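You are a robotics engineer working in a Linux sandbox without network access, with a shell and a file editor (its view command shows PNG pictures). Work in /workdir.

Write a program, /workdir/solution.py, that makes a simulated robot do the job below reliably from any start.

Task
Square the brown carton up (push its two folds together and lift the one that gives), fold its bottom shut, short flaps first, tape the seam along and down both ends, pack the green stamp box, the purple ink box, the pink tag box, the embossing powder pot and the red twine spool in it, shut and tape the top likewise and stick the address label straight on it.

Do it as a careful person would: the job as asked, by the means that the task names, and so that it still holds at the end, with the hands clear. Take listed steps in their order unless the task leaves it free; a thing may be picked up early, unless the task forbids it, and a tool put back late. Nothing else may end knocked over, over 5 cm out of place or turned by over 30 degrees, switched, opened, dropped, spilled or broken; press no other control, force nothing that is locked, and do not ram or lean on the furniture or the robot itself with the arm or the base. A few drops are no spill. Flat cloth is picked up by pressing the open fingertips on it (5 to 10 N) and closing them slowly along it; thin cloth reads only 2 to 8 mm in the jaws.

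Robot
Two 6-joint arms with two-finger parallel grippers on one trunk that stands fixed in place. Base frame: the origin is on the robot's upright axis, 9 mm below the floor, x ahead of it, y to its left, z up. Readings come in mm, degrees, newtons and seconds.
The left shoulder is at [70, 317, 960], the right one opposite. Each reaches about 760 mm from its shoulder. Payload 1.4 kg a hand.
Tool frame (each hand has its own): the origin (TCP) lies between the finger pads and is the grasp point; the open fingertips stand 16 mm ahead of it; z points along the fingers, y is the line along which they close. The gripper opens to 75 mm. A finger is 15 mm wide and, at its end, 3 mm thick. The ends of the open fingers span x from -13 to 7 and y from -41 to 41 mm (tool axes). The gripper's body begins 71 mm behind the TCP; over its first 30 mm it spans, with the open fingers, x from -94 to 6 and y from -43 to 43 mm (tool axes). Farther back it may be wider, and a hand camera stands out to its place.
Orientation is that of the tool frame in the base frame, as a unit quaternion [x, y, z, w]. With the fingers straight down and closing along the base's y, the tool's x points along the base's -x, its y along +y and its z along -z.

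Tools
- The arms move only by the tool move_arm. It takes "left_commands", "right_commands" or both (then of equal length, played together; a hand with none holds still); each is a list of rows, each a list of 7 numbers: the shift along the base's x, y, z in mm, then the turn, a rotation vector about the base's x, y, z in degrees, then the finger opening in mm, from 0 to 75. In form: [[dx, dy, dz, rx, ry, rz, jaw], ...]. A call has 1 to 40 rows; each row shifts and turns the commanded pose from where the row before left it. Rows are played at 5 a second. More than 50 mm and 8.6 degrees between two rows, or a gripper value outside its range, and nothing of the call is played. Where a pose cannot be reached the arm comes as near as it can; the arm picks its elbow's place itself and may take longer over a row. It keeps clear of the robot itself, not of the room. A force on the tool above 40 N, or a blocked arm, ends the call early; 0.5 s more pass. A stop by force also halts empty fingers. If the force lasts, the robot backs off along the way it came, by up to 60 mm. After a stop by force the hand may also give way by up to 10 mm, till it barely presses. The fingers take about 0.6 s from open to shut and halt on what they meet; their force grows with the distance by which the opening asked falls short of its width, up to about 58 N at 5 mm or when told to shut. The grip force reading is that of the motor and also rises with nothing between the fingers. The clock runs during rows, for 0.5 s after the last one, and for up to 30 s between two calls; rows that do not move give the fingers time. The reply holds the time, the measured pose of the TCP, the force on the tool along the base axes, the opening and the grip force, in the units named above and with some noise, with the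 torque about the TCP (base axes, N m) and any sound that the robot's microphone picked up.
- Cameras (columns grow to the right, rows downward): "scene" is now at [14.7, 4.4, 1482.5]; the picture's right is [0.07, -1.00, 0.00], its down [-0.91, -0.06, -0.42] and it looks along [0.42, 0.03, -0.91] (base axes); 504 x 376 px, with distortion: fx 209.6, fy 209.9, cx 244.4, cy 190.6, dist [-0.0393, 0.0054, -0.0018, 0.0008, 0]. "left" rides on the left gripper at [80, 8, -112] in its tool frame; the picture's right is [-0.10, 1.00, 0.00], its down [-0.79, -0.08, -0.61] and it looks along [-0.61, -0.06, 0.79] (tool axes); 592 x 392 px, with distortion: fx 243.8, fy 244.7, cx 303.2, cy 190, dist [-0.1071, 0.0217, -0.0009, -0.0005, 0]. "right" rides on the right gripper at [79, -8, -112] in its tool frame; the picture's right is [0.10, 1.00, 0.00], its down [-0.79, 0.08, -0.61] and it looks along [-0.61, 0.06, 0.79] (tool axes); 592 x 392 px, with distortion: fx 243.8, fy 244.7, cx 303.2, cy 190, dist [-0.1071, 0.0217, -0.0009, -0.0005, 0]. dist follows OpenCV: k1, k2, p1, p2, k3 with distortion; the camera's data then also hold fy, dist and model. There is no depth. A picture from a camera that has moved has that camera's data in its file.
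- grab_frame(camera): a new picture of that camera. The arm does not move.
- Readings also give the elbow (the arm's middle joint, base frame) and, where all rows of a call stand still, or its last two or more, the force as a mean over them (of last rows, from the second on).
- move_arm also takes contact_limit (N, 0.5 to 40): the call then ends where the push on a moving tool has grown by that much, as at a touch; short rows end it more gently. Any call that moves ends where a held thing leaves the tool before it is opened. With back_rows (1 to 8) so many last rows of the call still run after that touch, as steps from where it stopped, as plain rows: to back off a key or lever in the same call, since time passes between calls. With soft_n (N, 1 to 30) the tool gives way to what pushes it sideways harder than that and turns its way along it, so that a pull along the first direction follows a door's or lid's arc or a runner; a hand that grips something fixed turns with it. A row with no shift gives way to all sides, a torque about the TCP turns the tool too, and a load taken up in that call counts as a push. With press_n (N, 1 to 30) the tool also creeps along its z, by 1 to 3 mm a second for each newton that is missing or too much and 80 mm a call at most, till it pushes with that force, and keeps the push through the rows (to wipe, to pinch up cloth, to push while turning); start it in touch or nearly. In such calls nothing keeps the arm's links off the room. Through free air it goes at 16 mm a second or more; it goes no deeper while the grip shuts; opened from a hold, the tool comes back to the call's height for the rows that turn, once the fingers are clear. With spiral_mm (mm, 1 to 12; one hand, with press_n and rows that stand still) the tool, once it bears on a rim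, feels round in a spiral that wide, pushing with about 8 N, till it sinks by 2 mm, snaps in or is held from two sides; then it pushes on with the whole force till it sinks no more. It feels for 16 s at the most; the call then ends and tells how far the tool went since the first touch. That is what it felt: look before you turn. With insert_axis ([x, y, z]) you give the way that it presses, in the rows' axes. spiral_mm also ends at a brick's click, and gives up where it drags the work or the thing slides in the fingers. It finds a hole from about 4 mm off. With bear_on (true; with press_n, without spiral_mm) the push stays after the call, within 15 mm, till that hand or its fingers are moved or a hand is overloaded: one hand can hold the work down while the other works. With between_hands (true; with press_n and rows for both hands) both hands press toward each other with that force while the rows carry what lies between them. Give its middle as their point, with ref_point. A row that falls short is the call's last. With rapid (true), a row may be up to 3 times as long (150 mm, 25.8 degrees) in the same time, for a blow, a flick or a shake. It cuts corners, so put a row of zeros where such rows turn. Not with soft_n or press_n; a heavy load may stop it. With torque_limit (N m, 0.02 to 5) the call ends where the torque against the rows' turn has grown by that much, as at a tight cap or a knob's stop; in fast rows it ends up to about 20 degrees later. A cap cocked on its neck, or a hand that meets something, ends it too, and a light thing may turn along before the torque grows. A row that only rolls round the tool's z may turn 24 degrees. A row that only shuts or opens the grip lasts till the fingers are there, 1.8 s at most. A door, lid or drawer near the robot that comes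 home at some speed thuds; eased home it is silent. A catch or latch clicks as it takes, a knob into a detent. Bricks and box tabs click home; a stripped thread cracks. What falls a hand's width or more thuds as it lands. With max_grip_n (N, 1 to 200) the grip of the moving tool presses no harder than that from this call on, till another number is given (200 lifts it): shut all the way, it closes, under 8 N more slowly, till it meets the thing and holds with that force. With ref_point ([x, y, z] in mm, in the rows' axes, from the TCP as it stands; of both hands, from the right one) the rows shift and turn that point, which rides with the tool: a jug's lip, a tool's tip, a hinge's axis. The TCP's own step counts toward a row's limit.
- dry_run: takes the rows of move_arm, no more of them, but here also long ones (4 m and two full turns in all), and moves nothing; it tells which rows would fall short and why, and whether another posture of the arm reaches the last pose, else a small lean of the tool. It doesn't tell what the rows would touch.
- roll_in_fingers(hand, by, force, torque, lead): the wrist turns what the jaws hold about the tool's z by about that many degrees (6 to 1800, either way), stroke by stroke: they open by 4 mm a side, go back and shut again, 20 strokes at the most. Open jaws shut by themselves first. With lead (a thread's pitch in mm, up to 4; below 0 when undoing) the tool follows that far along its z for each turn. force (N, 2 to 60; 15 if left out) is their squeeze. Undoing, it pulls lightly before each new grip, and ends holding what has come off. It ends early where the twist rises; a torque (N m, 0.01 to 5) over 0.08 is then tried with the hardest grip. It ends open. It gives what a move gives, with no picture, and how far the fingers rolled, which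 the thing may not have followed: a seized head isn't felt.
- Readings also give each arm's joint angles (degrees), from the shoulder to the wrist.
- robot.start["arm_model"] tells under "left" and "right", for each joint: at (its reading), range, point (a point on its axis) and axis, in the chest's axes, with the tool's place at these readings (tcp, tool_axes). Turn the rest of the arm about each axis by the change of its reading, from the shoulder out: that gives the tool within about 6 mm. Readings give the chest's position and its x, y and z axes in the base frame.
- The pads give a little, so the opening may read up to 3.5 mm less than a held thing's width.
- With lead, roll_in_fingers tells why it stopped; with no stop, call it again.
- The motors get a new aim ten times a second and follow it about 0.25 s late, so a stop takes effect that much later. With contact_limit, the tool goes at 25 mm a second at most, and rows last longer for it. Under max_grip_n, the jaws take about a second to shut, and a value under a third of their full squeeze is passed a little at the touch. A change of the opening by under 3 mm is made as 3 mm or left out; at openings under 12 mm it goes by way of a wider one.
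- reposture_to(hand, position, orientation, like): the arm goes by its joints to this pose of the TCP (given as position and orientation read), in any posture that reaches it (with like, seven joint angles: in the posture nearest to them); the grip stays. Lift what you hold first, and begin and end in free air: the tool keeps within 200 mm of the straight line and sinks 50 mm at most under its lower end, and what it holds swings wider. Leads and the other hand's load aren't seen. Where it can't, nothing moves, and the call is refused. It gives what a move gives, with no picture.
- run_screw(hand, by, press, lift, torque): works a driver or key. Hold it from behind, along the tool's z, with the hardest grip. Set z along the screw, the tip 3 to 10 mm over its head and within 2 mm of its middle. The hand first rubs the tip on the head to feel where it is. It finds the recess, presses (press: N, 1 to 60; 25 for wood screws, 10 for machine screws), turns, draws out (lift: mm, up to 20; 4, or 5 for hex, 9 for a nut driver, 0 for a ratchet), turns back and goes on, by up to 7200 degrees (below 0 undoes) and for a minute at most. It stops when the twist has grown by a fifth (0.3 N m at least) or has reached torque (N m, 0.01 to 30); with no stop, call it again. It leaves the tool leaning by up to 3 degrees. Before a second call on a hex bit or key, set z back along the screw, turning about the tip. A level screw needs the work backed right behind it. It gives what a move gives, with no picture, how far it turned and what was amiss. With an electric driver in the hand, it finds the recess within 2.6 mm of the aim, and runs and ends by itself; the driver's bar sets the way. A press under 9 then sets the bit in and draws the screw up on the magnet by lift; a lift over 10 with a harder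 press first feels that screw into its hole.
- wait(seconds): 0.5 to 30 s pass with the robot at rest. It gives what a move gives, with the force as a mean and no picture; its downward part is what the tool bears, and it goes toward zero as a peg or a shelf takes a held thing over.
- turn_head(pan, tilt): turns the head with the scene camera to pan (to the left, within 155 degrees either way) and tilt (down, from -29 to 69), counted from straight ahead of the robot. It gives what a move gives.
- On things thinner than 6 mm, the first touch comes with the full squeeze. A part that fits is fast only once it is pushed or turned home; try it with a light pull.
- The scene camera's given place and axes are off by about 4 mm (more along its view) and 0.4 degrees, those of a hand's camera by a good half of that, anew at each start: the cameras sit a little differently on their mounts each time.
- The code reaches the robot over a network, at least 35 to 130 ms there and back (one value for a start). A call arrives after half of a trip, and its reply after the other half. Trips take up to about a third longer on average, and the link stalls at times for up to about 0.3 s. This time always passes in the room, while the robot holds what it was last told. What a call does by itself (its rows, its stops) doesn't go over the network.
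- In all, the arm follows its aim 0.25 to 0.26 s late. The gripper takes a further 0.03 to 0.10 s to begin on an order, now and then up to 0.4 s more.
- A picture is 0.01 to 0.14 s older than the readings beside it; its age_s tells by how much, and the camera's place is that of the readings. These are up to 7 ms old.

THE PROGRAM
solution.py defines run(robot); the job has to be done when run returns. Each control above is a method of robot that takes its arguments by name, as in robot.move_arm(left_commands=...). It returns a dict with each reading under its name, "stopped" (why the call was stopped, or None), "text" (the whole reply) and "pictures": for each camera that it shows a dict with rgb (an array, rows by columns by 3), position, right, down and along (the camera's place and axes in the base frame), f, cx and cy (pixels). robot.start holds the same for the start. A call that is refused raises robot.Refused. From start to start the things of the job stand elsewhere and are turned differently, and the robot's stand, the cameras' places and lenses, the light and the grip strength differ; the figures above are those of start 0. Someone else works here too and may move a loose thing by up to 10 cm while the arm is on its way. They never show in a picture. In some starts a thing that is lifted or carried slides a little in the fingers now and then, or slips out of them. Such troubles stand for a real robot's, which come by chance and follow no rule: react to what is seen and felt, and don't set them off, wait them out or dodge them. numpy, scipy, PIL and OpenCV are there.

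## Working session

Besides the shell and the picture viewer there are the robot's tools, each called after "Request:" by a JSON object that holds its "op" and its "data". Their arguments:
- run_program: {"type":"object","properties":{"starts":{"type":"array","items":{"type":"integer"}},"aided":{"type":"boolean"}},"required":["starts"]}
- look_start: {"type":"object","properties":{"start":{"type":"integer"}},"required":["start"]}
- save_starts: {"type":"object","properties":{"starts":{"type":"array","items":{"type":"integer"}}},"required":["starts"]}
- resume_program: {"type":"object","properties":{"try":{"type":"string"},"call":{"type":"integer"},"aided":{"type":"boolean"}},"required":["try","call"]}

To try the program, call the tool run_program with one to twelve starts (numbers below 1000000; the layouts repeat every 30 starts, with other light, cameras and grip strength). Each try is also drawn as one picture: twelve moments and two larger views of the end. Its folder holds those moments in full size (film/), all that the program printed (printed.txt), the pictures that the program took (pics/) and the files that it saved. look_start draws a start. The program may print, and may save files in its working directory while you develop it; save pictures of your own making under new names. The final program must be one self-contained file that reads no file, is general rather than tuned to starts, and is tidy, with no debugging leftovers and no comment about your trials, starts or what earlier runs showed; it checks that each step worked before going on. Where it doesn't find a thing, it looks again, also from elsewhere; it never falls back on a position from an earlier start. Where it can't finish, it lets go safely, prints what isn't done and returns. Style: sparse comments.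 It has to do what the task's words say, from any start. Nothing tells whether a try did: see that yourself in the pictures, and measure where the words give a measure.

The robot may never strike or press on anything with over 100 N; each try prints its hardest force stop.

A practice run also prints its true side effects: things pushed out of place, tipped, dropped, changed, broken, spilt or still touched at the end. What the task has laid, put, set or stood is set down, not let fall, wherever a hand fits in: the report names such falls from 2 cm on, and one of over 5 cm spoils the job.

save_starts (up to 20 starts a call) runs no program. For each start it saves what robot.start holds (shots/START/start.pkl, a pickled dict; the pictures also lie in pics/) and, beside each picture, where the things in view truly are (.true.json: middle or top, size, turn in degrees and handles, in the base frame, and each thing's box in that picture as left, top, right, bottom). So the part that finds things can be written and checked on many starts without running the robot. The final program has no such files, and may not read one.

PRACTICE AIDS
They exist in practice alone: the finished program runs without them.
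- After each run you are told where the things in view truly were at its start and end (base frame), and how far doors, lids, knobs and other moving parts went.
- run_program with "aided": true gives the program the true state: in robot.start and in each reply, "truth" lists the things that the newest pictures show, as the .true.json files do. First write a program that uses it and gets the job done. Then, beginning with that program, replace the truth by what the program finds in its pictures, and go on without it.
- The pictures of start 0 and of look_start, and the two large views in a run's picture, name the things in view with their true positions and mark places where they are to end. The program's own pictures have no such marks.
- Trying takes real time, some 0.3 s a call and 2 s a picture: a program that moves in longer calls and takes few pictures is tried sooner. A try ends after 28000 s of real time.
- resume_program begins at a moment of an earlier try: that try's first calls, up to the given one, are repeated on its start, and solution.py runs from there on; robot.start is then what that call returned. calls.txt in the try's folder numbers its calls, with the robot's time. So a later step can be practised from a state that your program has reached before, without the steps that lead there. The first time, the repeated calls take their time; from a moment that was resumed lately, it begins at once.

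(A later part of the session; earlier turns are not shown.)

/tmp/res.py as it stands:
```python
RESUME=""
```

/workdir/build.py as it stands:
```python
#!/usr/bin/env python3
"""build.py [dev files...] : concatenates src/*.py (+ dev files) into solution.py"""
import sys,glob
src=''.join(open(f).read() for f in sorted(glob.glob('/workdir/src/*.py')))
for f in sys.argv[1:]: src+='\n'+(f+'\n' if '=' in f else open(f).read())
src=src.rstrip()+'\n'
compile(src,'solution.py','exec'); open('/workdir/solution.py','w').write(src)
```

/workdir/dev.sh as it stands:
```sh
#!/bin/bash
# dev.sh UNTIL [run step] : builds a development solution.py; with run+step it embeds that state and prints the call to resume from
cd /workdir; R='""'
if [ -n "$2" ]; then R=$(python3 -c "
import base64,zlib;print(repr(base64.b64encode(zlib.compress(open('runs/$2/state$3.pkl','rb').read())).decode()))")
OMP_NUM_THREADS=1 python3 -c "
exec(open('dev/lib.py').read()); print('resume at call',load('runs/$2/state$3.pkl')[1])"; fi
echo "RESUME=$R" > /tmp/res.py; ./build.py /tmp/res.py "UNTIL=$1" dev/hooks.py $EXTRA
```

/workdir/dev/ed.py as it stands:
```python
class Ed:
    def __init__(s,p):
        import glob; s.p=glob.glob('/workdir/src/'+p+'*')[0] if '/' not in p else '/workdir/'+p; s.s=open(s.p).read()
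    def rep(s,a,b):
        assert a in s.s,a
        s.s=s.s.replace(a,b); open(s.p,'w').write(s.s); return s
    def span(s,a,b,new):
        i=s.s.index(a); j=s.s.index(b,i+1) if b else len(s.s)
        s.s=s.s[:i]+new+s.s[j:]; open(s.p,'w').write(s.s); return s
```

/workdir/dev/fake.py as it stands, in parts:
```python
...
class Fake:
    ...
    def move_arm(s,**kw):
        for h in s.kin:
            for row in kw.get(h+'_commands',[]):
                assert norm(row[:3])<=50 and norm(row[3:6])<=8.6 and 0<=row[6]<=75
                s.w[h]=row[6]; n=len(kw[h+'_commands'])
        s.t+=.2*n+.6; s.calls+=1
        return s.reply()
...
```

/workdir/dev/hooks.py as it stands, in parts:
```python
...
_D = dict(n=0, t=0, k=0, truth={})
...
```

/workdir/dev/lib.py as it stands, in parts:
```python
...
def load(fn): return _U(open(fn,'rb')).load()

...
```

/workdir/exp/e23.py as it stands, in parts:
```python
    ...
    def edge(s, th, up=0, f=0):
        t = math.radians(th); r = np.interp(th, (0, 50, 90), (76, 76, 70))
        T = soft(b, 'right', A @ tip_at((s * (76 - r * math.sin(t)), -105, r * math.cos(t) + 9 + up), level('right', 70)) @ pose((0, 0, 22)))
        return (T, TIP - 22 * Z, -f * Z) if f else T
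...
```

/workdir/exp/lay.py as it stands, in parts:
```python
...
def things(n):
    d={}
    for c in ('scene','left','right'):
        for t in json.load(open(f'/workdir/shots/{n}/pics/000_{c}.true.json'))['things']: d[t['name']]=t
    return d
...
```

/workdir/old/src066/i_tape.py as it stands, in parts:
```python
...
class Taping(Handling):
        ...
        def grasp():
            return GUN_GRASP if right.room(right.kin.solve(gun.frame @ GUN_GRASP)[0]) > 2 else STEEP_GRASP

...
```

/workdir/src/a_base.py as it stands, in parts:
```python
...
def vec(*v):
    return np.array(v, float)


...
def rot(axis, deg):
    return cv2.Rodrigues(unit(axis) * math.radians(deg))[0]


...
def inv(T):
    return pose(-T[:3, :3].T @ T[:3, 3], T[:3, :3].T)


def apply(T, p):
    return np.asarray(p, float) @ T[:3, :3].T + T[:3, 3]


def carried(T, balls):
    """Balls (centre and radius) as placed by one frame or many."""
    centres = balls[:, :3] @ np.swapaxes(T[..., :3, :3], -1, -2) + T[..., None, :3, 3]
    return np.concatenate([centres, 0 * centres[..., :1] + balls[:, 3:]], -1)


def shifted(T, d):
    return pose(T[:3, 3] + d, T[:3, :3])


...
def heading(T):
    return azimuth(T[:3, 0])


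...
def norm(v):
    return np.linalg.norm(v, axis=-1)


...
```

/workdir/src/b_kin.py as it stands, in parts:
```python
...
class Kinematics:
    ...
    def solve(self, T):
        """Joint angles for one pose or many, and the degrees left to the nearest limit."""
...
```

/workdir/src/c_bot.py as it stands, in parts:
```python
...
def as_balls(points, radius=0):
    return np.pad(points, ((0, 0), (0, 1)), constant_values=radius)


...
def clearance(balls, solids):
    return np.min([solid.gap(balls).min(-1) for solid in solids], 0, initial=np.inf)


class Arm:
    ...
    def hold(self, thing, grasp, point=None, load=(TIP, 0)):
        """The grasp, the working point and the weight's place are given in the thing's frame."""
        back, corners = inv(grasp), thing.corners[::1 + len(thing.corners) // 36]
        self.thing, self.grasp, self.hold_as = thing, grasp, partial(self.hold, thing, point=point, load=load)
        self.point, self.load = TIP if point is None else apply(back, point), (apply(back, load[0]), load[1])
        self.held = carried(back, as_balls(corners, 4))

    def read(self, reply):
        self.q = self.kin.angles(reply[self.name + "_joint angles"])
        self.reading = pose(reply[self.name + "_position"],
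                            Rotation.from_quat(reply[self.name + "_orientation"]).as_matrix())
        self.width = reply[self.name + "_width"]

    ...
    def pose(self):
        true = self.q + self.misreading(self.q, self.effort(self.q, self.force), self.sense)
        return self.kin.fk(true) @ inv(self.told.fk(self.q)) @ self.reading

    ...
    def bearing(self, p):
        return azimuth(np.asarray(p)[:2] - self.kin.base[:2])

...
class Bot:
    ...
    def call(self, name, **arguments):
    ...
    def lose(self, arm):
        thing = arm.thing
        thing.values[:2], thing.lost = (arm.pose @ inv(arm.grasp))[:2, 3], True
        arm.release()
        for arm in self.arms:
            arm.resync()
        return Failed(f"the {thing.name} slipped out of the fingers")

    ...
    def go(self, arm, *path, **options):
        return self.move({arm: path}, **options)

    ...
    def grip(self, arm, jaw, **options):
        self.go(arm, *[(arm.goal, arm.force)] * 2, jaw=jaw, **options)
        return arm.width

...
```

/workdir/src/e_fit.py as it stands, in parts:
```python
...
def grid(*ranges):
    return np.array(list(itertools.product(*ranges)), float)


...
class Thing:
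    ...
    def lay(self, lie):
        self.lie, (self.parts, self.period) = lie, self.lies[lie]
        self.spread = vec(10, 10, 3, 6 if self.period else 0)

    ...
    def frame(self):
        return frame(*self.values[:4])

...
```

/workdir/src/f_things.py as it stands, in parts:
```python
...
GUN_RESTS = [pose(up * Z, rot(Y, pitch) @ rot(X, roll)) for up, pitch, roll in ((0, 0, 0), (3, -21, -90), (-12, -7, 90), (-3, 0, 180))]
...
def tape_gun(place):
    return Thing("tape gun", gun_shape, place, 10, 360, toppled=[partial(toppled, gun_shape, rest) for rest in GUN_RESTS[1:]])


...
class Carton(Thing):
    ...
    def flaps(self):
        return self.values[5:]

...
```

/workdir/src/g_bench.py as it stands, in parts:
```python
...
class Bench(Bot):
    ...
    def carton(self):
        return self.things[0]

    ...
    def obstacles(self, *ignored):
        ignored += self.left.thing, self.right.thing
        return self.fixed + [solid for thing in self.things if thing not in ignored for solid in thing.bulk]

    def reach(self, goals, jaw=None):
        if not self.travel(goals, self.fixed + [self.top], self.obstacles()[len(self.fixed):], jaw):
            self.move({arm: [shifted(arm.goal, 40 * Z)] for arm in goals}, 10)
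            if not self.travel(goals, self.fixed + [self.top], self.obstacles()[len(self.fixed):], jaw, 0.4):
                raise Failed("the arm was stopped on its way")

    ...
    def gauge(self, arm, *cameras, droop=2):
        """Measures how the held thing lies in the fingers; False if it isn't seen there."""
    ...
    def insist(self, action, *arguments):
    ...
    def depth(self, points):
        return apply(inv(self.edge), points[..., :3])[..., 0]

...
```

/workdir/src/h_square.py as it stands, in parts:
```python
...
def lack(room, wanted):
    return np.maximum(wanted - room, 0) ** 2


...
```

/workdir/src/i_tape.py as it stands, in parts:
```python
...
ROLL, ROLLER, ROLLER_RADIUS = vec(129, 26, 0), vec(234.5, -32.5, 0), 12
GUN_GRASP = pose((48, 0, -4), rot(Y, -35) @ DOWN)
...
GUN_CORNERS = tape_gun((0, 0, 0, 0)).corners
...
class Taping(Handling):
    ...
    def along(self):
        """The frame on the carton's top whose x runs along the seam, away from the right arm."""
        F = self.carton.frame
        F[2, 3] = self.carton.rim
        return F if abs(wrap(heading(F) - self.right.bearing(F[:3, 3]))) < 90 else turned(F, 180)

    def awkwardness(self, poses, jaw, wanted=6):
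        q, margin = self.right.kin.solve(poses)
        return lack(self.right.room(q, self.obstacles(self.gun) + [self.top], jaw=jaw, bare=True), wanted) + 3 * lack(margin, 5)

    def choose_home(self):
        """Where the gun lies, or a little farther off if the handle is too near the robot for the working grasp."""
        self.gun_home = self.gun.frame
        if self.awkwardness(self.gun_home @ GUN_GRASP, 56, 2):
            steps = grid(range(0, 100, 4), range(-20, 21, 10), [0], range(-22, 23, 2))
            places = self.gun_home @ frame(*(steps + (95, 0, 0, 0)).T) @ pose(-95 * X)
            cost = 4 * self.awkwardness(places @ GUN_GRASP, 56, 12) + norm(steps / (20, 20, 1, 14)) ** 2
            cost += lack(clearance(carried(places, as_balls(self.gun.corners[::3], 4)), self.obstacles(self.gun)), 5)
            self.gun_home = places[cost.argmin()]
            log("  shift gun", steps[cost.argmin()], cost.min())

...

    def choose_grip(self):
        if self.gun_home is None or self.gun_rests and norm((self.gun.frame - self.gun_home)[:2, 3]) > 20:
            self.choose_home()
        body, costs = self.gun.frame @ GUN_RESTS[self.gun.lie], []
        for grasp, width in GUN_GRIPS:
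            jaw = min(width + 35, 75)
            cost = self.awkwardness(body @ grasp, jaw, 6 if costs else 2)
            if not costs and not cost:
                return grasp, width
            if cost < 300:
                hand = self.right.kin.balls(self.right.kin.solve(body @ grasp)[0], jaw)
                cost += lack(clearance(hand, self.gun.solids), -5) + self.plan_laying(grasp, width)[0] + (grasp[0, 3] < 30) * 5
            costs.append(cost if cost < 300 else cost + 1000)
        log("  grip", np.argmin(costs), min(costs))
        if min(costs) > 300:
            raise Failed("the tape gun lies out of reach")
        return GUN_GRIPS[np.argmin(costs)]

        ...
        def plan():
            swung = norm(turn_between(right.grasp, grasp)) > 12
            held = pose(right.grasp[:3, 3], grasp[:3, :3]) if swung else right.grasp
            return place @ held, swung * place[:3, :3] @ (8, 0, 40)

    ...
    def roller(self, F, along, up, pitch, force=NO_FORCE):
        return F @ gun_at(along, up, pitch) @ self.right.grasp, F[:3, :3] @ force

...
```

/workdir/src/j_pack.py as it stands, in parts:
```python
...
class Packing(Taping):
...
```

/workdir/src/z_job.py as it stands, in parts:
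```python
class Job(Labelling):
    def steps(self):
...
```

```bash
cd /workdir && cat > dev/t53.py <<'E'
exec(open('dev/lib.py').read())
log=snap=lambda *a:None
for d in sys.argv[1:]:
    job=load('runs/'+d+'/state5.pkl')[0]; r=job.right
    r.hold(job.gun,GUN_GRASP,ROLLER,(vec(105,10,0),4)); r.jaw=0
    r.goal=shifted(job.gun_home@GUN_GRASP,110*Z); r.track=r.kin.solve(r.goal)[0]
    job.carton.flaps[:]=85,43,85,43
    F=job.along(); out=[]
    job.move=lambda paths,*a,**k: out.append(paths) or True
    job.reach({r:job.roller(F,92,120,42)[0]})
    print(d,'home',job.gun_home[:3,3],'carton',job.carton.values[:4],'edge',job.edge[:2,3],heading(job.edge))
    for i,T in list(enumerate(out[0][r]))[::2]:
        G=T@inv(GUN_GRASP); c=apply(G,(105,10,0))
        print(i+1,'com',(c-job.table*Z).round(),'depth %.0f'%job.depth(c),'ypr',Rotation.from_matrix(G[:3,:3]).as_euler('ZYX',degrees=True).round(),r.kin.solve(T)[0].round())
E
OMP_NUM_THREADS=1 python3 dev/t53.py 066_start41 | tr -s ' '; ls runs/067_start41/film; python3 -c "
import cv2,numpy as np
a=[cv2.imread(f)[:,:800] for f in ('runs/067_start27/f089_tape.jpg','runs/067_start42/f126_tape.jpg','runs/067_start27/f162_tape.jpg','runs/067_start27/g120.jpg')]
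cv2.imwrite('v/m.png',cv2.resize(np.vstack([np.hstack(a[:2]),np.hstack(a[2:])]),None,fx=.8,fy=.8,interpolation=cv2.INTER_AREA))"
```

```text
066_start41 home [ 398.6 -264.1 772.9] carton [ 454.4 20. 743.5 -148.1] edge [270. 0.] 2.0
1 com [ 511. -256. 145.] depth 232 ypr [-7. 0. 3.] [ 7. 12. 118. 16. -5. 13.]
3 com [ 539. -198. 183.] depth 262 ypr [-6. 3. 17.] [ 9. 16. 105. 25. 6. 23.]
5 com [ 553. -140. 227.] depth 278 ypr [-4. 8. 31.] [11. 20. 91. 33. 17. 32.]
7 com [553. -85. 275.] depth 280 ypr [ 0. 15. 44.] [13. 25. 77. 42. 28. 42.]
9 com [540. -36. 326.] depth 268 ypr [ 7. 22. 58.] [15. 29. 63. 51. 39. 52.]
11 com [515. 1. 370.] depth 245 ypr [16. 30. 71.] [17. 33. 50. 60. 50. 61.]
13 com [485. 26. 403.] depth 216 ypr [27. 39. 85.] [19. 38. 38. 70. 60. 69.]
15 com [474. 33. 415.] depth 205 ypr [32. 42. 90.] [19. 40. 34. 73. 63. 72.]
00_0s.png
01_21s.png
02_38s.png
03_88s.png
04_97s.png
05_137s.png
06_196s.png
07_256s.png
08_287s.png
09_346s.png
10_407s.png
11_438s.png
```

View /workdir/v/m.png

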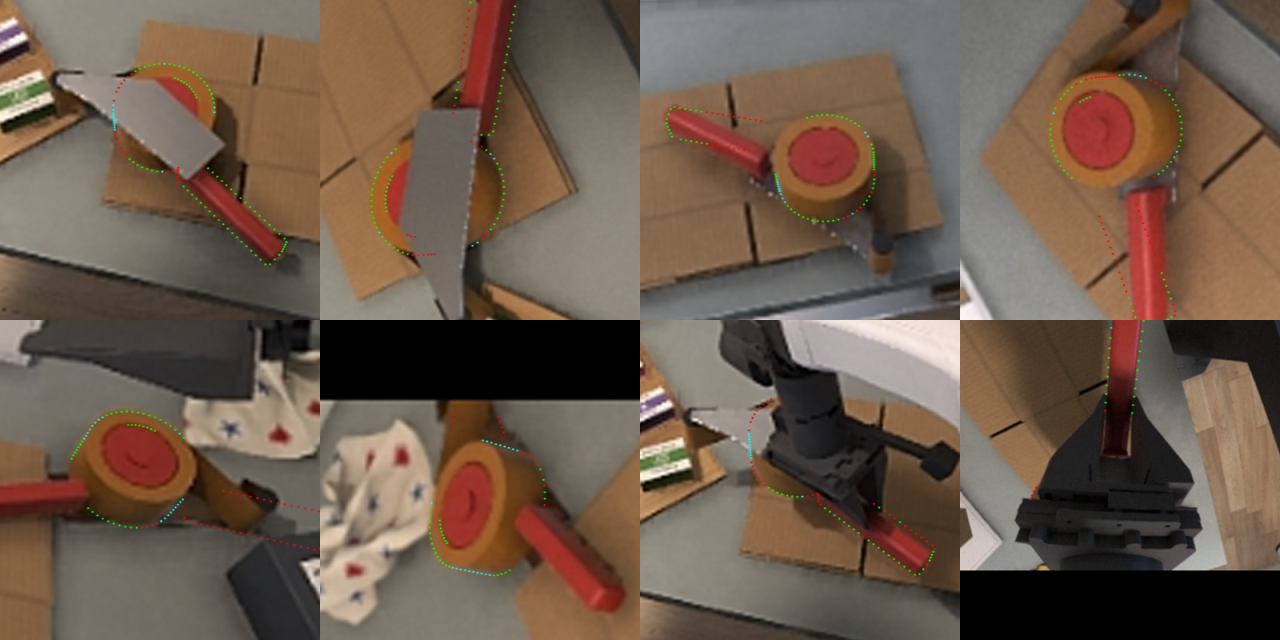

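```bash
cd /workdir && cat > /tmp/e.py <<'E'
exec(open('/workdir/dev/ed.py').read())
t=Ed('i_').span("    def choose_home(self):","    def choose_grip",'''    def near_home(self, steps):
        """Places for the gun at these steps from its home, and the price of each."""
        places = self.gun_home @ frame(*(steps + (95, 0, 0, 0)).T) @ pose(-95 * X)
        crowding = lack(clearance(carried(places, as_balls(GUN_CORNERS)), self.obstacles(self.gun)), 10)
        return places, norm(steps / (20, 20, 1, 14)) ** 2 + steps.any(1) * crowding

    def choose_home(self):
        """Where the gun lies, or a little farther off if the handle is too near the robot for the working grasp."""
        self.gun_home = self.gun.frame
        if self.awkwardness(self.gun_home @ GUN_GRASP, 56, 2):
            places, cost = self.near_home(grid(range(0, 100, 4), range(-20, 21, 10), [0], range(-22, 23, 2)))
            self.gun_home = places[(cost + 4 * self.awkwardness(places @ GUN_GRASP, 56, 12)).argmin()]
            log("  shift gun", inv(self.gun.frame) @ self.gun_home)

    def plan_laying(self, grasp, width):
        """The price, the gun's pose and how it then lies: flat, tilted so that it settles, or else on its roll for a new grip."""
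        if self.awkwardness(self.gun_home @ grasp, width + 20, 0) < 10:
            return 0, self.gun_home, 0
        ways = [((roll / 7) ** 2, pose(R=rot(X, roll)), 0) for roll in (0, 15, -15, 25, -25, 35, -35, 45, -45)]
        (places, prices), plans = self.near_home(grid((0, 50, 100), (0, -40, 40), [0], range(-90, 91, 15))), []
        for price, tilt, lie in ways + [(90, GUN_RESTS[1] @ pose(R=rot(X, -8)), 1)]:
            poses = places @ shifted(tilt, -(29 + apply(tilt, GUN_CORNERS)[:, 2].min()) * Z)
            cost = price + prices + self.awkwardness(poses @ grasp, width + 20, 9)
            plans.append((cost.min(), poses[cost.argmin()], lie))
        return min(plans, key=lambda plan: plan[0])

''')
E
python3 /tmp/e.py; cat > dev/t54.py <<'E'
exec(open('dev/lib.py').read())
snap=lambda *a:None
def log(*a):
    global last; last=a
job=load('runs/'+sys.argv[1]+'/state5.pkl')[0]; r=job.right
g=tape_gun(job.gun.values); job.things[job.things.index(job.gun)]=g; job.gun=g; job.gun_rests=False
import functools
_pl=job.plan_laying; C={}
def pl(grasp,w):
    k=grasp.tobytes()
    if k not in C: C[k]=_pl(grasp,w)
    return C[k]
job.plan_laying=pl
H=job.gun_home; print(H[:3,3],heading(H),job.depth(H[:3,3]))
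for lie in range(4):
  g.lay(lie)
  for dx in (-90,-60,-30,0):
    out=[]
    for yaw in (-60,-30,0,30,60):
        P=H@frame(120+dx,0,0,yaw)@pose(-120*X); g.values=vec(*P[:3,3],heading(P)); last=(0,0,0)
        try: job.choose_grip()
        except Failed: pass
        out.append('%d:%.0f'%last[1:])
    print(lie,dx,*out,end=' | ')
  print()
E
export OMP_NUM_THREADS=1; (python3 dev/t54.py 063_start27 > /tmp/a 2>&1 & python3 dev/t54.py 066_start39 > /tmp/b 2>&1; wait); cat /tmp/a /tmp/b
```

```text
[ 289.1 -394.5  776.9] -13.326657687042282 127.48390112835554
0 -90 0:0 15:0 15:3 0:0 15:0 | 0 -60 0:0 0:0 15:0 0:0 15:3 | 0 -30 0:0 0:0 13:0 0:0 15:62 | 0 0 0:0 0:0 0:0 15:0 17:94 | 
1 -90 115:17 115:17 81:20 33:18 115:17 | 1 -60 115:17 115:17 115:17 115:17 115:17 | 1 -30 115:17 115:17 115:17 115:17 115:17 | 1 0 115:17 115:17 115:17 115:17 115:17 | 
2 -90 71:13 102:13 102:13 71:13 102:13 | 2 -60 71:13 102:13 102:13 71:13 102:13 | 2 -30 71:13 71:13 102:13 102:13 102:13 | 2 0 71:13 71:13 71:13 102:13 102:13 | 
3 -90 47:123 47:123 47:123 47:123 47:123 | 3 -60 47:123 47:123 47:123 47:123 57:151 | 3 -30 47:123 47:123 47:123 47:123 57:188 | 3 0 47:123 47:123 47:123 47:131 57:198 | 
[ 295.2 -287.4  762. ] -11.682728742474794 89.7847664187247
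0 -90 0:0 15:0 7:11 7:5 0:0 | 0 -60 0:0 0:0 15:0 15:0 0:0 | 0 -30 0:0 0:0 15:0 13:0 0:0 | 0 0 0:0 0:0 0:0 0:0 15:0 | 
1 -90 33:17 113:17 81:26 81:26 33:17 | 1 -60 113:18 113:17 115:18 115:18 33:17 | 1 -30 113:17 33:17 115:18 115:18 33:17 | 1 0 33:17 33:17 33:17 33:17 113:17 | 
2 -90 102:17 106:13 100:18 102:17 106:13 | 2 -60 102:17 106:13 102:17 102:17 106:13 | 2 -30 102:17 106:13 102:17 102:17 106:13 | 2 0 106:13 106:13 102:17 71:17 106:13 | 
3 -90 45:108 47:117 47:138 47:118 45:108 | 3 -60 45:108 45:108 47:117 47:117 45:108 | 3 -30 45:108 45:108 45:108 45:108 45:108 | 3 0 45:108 45:108 45:108 45:108 47:117 | 
```

```bash
cd /workdir && cat > dev/x2.py <<'E'
# practice: let the gun / goods go on purpose to exercise the recovery
def _let_go(self, arm, R, jaw, dz=0):
    p = apply(arm.goal @ inv(arm.grasp), ROLL if arm is self.right else 0 * X)
    self.go(arm, pose(p + dz * Z, R) @ pose(-p) @ arm.goal, speed=20)
    self.robot.move_arm(**{arm.name + '_commands': [[0] * 6 + [jaw]] * 5}); arm.jaw = jaw
    e = self.lose(arm); self.call('wait', seconds=1); log('DROP'); return e
def _drops(self):
    for roll in (0, -70, 75, 'swing', -100, 30):
        self.insist(self.take_gun)
        if roll == 'swing':
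            self.go(self.right, shifted(self.right.goal, 50 * Z), max_grip_n=5); self.call('wait', seconds=2); self.grip(self.right, 0, max_grip_n=200)
            log('SWING'); self.gauge(self.right, 'scene', self.right)
        else: _let_go(self, self.right, rot(self.gun_home[:3, 0], roll), 70)
        self.insist(self.return_gun)
        log('BACK')
_steps = Job.steps
Job.steps = lambda self: _steps(self)[:4] + [('drops', partial(_drops, self))]
E
sed -n '1,6p' dev/x2.py > dev/x3.py; cat >> dev/x3.py <<'E'
_pick = Packing.pick
def _pick2(self, thing, *a):
    t = _pick(self, thing, *a)
    if thing.name not in _D:
        _D[thing.name] = 1; b = self.left.bearing(self.left.goal[:3, 3])
        raise _let_go(self, self.left, rot(rot(Z, b) @ Y, -70), 75, -25)
    return t
Packing.pick = _pick2
E
EXTRA=dev/x2.py ./dev.sh 4
```

```text
(no output)
```

Request:
{"op": "run_program", "data": {"starts": [41,42,27], "aided": true}}

```text
start 41: the program ran to its end; ended at 661 s after 248 calls; force stops 0; side effects: none; picture: runs/068_start41/film.png
truly, at the start (base frame, mm): brown carton middle [447.0, 50.0, 748.0], turned -77.0 degrees; green stamp box middle [427.0, 452.0, 768.0], turned -23.0 degrees; brown carton inside top [404.0, 39.0, 825.0], turned -77.0 degrees; purple ink box middle [393.0, 371.0, 766.0], turned -23.0 degrees; pink tag box middle [358.0, 288.0, 764.0], turned -23.0 degrees; embossing powder pot middle [486.0, 382.0, 772.0], turned -23.0 degrees; red twine spool middle [449.0, 294.0, 773.0], turned -23.0 degrees; address label middle [561.0, -459.0, 822.0], turned -71.0 degrees; brown carton front bottom flap middle [361.0, 29.0, 748.0], turned to 0.0 degrees (shut 90.0, open 0.0); brown carton back bottom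 flap middle [396.0, -117.0, 758.0], turned to 0.0 degrees (shut 90.0, open 0.0); brown carton left bottom flap middle [358.0, 59.0, 755.0], turned to 0.0 degrees (shut 90.0, open 0.0); brown carton left wall middle [440.0, 79.0, 755.0], turned to 2.0 degrees (shut 90.0, open 0.0); brown carton back wall middle [482.0, -96.0, 758.0], turned to 178.0 degrees (shut 90.0, open 0.0); brown carton left top flap middle [523.0, 99.0, 755.0], turned to 0.0 degrees (shut 90.0, open 0.0); brown carton front top flap middle [534.0, 71.0, 748.0], turned to 0.0 degrees (shut 90.0, open 0.0); order goods board middle [424.0, 354.0, 752.0], turned -23.0 degrees
truly, at the end (base frame, mm): brown carton middle [371.0, 21.0, 873.0], turned -92.0 degrees; green stamp box middle [427.0, 452.0, 768.0], turned -23.0 degrees; purple ink box middle [393.0, 371.0, 766.0], turned -23.0 degrees; pink tag box middle [358.0, 288.0, 764.0], turned -23.0 degrees; embossing powder pot middle [486.0, 382.0, 772.0], turned -23.0 degrees; red twine spool middle [449.0, 294.0, 773.0], turned -23.0 degrees; address label middle [561.0, -459.0, 822.0], turned -71.0 degrees; brown carton front bottom flap middle [399.0, 20.0, 950.0], turned to 45.7 degrees (shut 90.0, open 0.0); brown carton left bottom flap middle [450.0, 86.0, 922.0], turned to 86.8 degrees (shut 90.0, open 0.0); brown carton right bottom flap middle [446.0, -51.0, 922.0], turned to 86.5 degrees (shut 90.0, open 0.0); brown carton back bottom flap middle [499.0, 15.0, 952.0], turned to 41.8 degrees (shut 90.0, open 0.0); brown carton left wall middle [452.0, 125.0, 873.0], turned to 89.6 degrees (shut 90.0, open 0.0); brown carton right wall middle [444.0, -89.0, 873.0], turned to 89.6 degrees (shut 90.0, open 0.0)
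truly, parts that move: brown carton front bottom flap turns from 90 (shut) to 0 (open) degrees: 0 at the start, -1.2 to 90.3 on the way, 45.7 at the end; brown carton back bottom flap turns from 90 (shut) to 0 (open) degrees: 0 at the start, -1.5 to 90.5 on the way, 41.8 at the end; brown carton left bottom flap turns from 90 (shut) to 0 (open) degrees: 0 at the start, 0 to 98.3 on the way, 86.8 at the end; brown carton left wall turns from 90 (shut) to 0 (open) degrees: 2 at the start, 2 to 107.3 on the way, 89.6 at the end; brown carton back wall turns from 90 (shut) to 0 (open) degrees: 178 at the start, 45 to 178 on the way, 90.4 at the end; brown carton left top flap turns from 90 (shut) to 0 (open) degrees: 0 at the start, 0 to 0 on the way, 0 at the end; brown carton front top flap turns from 90 (shut) to 0 (open) degrees: 0 at the start, -0.2 to 3.8 on the way, 1.2 at the end; brown carton right bottom flap turns from 90 (shut) to 0 (open) degrees: -0 at the start, -0 to 98.7 on the way, 86.5 at the end
FAILED 4 248 Failed('the tape gun is not to be seen')

start 42: the program ran to its end; ended at 558 s after 267 calls; force stops 1, the hardest at 40 N; side effects: none; picture: runs/068_start42/film.png
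truly, at the start (base frame, mm): brown carton middle [476.0, 208.0, 732.0], turned -80.0 degrees; green stamp box middle [326.0, 531.0, 751.0], turned 49.0 degrees; brown carton inside top [432.0, 201.0, 809.0], turned -80.0 degrees; purple ink box middle [393.0, 473.0, 749.0], turned 49.0 degrees; pink tag box middle [460.0, 414.0, 747.0], turned 49.0 degrees; embossing powder pot middle [412.0, 565.0, 755.0], turned 49.0 degrees; red twine spool middle [483.0, 503.0, 756.0], turned 49.0 degrees; address label middle [621.0, -284.0, 805.0], turned -74.0 degrees; brown carton back bottom flap middle [414.0, 45.0, 741.0], turned to 0.0 degrees (shut 90.0, open 0.0); brown carton front bottom flap middle [388.0, 193.0, 732.0], turned to 0.0 degrees (shut 90.0, open 0.0); brown carton back wall middle [502.0, 61.0, 741.0], turned to 178.0 degrees (shut 90.0, open 0.0); brown carton left bottom flap middle [387.0, 223.0, 738.0], turned to 0.0 degrees (shut 90.0, open 0.0); order goods board middle [419.0, 498.0, 735.0], turned 49.0 degrees; brown carton left wall middle [471.0, 238.0, 738.0], turned to 2.0 degrees (shut 90.0, open 0.0); red tape gun middle [561.0, -108.0, 759.0], turned 16.0 degrees; brown carton back top flap middle [589.0, 76.0, 741.0], turned to 0.0 degrees (shut 90.0, open 0.0)
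truly, at the end (base frame, mm): brown carton middle [357.0, 124.0, 857.0], turned -83.0 degrees; green stamp box middle [326.0, 531.0, 751.0], turned 49.0 degrees; purple ink box middle [393.0, 473.0, 749.0], turned 49.0 degrees; pink tag box middle [460.0, 414.0, 747.0], turned 49.0 degrees; embossing powder pot middle [412.0, 565.0, 755.0], turned 49.0 degrees; red twine spool middle [483.0, 503.0, 756.0], turned 49.0 degrees; address label middle [621.0, -284.0, 805.0], turned -74.0 degrees; red tape gun middle [524.0, -147.0, 775.0], turned -4.0 degrees; brown carton right wall middle [446.0, 27.0, 857.0], turned to 89.0 degrees (shut 90.0, open 0.0); brown carton right bottom flap middle [442.0, 65.0, 905.0], turned to 87.1 degrees (shut 90.0, open 0.0); brown carton right top flap middle [446.0, 27.0, 772.0], turned to 1.1 degrees (shut 90.0, open 0.0); label feeder middle [646.0, -276.0, 768.0], turned -74.0 degrees; brown carton back bottom flap middle [484.0, 138.0, 935.0], turned to 42.3 degrees (shut 90.0, open 0.0); brown carton back wall middle [510.0, 141.0, 857.0], turned to 91.0 degrees (shut 90.0, open 0.0); brown carton front bottom flap middle [384.0, 128.0, 934.0], turned to 46.1 degrees (shut 90.0, open 0.0); brown carton back top flap middle [509.0, 141.0, 768.0], turned to 0.8 degrees (shut 90.0, open 0.0)
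truly, parts that move: brown carton back bottom flap turns from 90 (shut) to 0 (open) degrees: 0 at the start, -1.5 to 90.6 on the way, 42.3 at the end; brown carton front bottom flap turns from 90 (shut) to 0 (open) degrees: 0 at the start, -1.4 to 90.3 on the way, 46.1 at the end; brown carton back wall turns from 90 (shut) to 0 (open) degrees: 178 at the start, 45 to 178 on the way, 91 at the end; brown carton left bottom flap turns from 90 (shut) to 0 (open) degrees: 0 at the start, 0 to 99.6 on the way, 87.4 at the end; brown carton left wall turns from 90 (shut) to 0 (open) degrees: 2 at the start, 2 to 111.1 on the way, 89 at the end; brown carton back top flap turns from 90 (shut) to 0 (open) degrees: 0 at the start, -0.1 to 1.6 on the way, 0.8 at the end; brown carton left top flap turns from 90 (shut) to 0 (open) degrees: 0 at the start, 0 to 0.1 on the way, 0.1 at the end; brown carton right bottom flap turns from 90 (shut) to 0 (open) degrees: -0 at the start, -0.1 to 100.1 on the way, 87.1 at the end
FAILED 4 267 Failed('the tape gun slipped out of the fingers')

start 27: the program ran to its end; ended at 866 s after 337 calls; force stops 0; side effects: none; picture: runs/068_start27/film.png
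truly, at the start (base frame, mm): brown carton middle [433.0, -76.0, 752.0], turned -101.0 degrees; green stamp box middle [448.0, 135.0, 771.0], turned 122.0 degrees; brown carton inside top [390.0, -68.0, 828.0], turned -101.0 degrees; purple ink box middle [522.0, 182.0, 769.0], turned 122.0 degrees; pink tag box middle [598.0, 230.0, 767.0], turned 122.0 degrees; embossing powder pot middle [439.0, 227.0, 775.0], turned 122.0 degrees; red twine spool middle [520.0, 278.0, 776.0], turned 122.0 degrees; address label middle [292.0, -565.0, 825.0], turned -82.0 degrees; label feeder middle [318.0, -562.0, 787.0], turned -82.0 degrees; red tape gun middle [384.0, -397.0, 779.0], turned -13.0 degrees; brown carton right bottom flap middle [316.0, -237.0, 754.0], turned to -0.0 degrees (shut 90.0, open 0.0); brown carton right wall middle [400.0, -253.0, 754.0], turned to 2.0 degrees (shut 90.0, open 0.0); brown carton back bottom flap middle [318.0, -207.0, 761.0], turned to 0.0 degrees (shut 90.0, open 0.0); brown carton back wall middle [405.0, -223.0, 761.0], turned to 178.0 degrees (shut 90.0, open 0.0); brown carton back top flap middle [493.0, -240.0, 761.0], turned to 0.0 degrees (shut 90.0, open 0.0); order goods board middle [506.0, 215.0, 755.0], turned 122.0 degrees
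truly, at the end (base frame, mm): brown carton middle [564.0, -11.0, 876.0], turned -109.0 degrees; green stamp box middle [448.0, 135.0, 771.0], turned 122.0 degrees; purple ink box middle [522.0, 182.0, 769.0], turned 122.0 degrees; pink tag box middle [598.0, 230.0, 767.0], turned 122.0 degrees; embossing powder pot middle [439.0, 227.0, 775.0], turned 122.0 degrees; red twine spool middle [520.0, 278.0, 776.0], turned 122.0 degrees; address label middle [278.0, -588.0, 825.0], turned -83.0 degrees
truly, parts that move: brown carton right bottom flap turns from 90 (shut) to 0 (open) degrees: -0 at the start, -0 to 99.4 on the way, 87.1 at the end; brown carton right wall turns from 90 (shut) to 0 (open) degrees: 2 at the start, 2 to 135 on the way, 89.2 at the end; brown carton back bottom flap turns from 90 (shut) to 0 (open) degrees: 0 at the start, -1.5 to 90.5 on the way, 42.9 at the end; brown carton back wall turns from 90 (shut) to 0 (open) degrees: 178 at the start, 45 to 178 on the way, 90.8 at the end; brown carton back top flap turns from 90 (shut) to 0 (open) degrees: 0 at the start, 0 to 0.6 on the way, 0.6 at the end; brown carton front bottom flap turns from 90 (shut) to 0 (open) degrees: 0 at the start, -0.9 to 90.3 on the way, 45.9 at the end; brown carton left bottom flap turns from 90 (shut) to 0 (open) degrees: 0 at the start, 0 to 103.2 on the way, 87.3 at the end; brown carton left wall turns from 90 (shut) to 0 (open) degrees: 2 at the start, 2 to 107.5 on the way, 89.2 at the end
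FAILED 4 337 Failed('the tape gun is not to be seen')
```

```bash
cd /workdir && ls && wc -l src/*.py
```

```text
__pycache__
build.py
crop.py
dev
dev.sh
exp
fake.py
last.sh
mk.sh
mont.py
old
pics
runs
shots
solution.py
src
start0
v
   123 src/a_base.py
   124 src/b_kin.py
   234 src/c_bot.py
   183 src/d_calib.py
   241 src/e_fit.py
   139 src/f_things.py
   172 src/g_bench.py
   407 src/h_square.py
   269 src/i_tape.py
   160 src/j_pack.py
    78 src/k_label.py
    44 src/z_job.py
  2174 total
```

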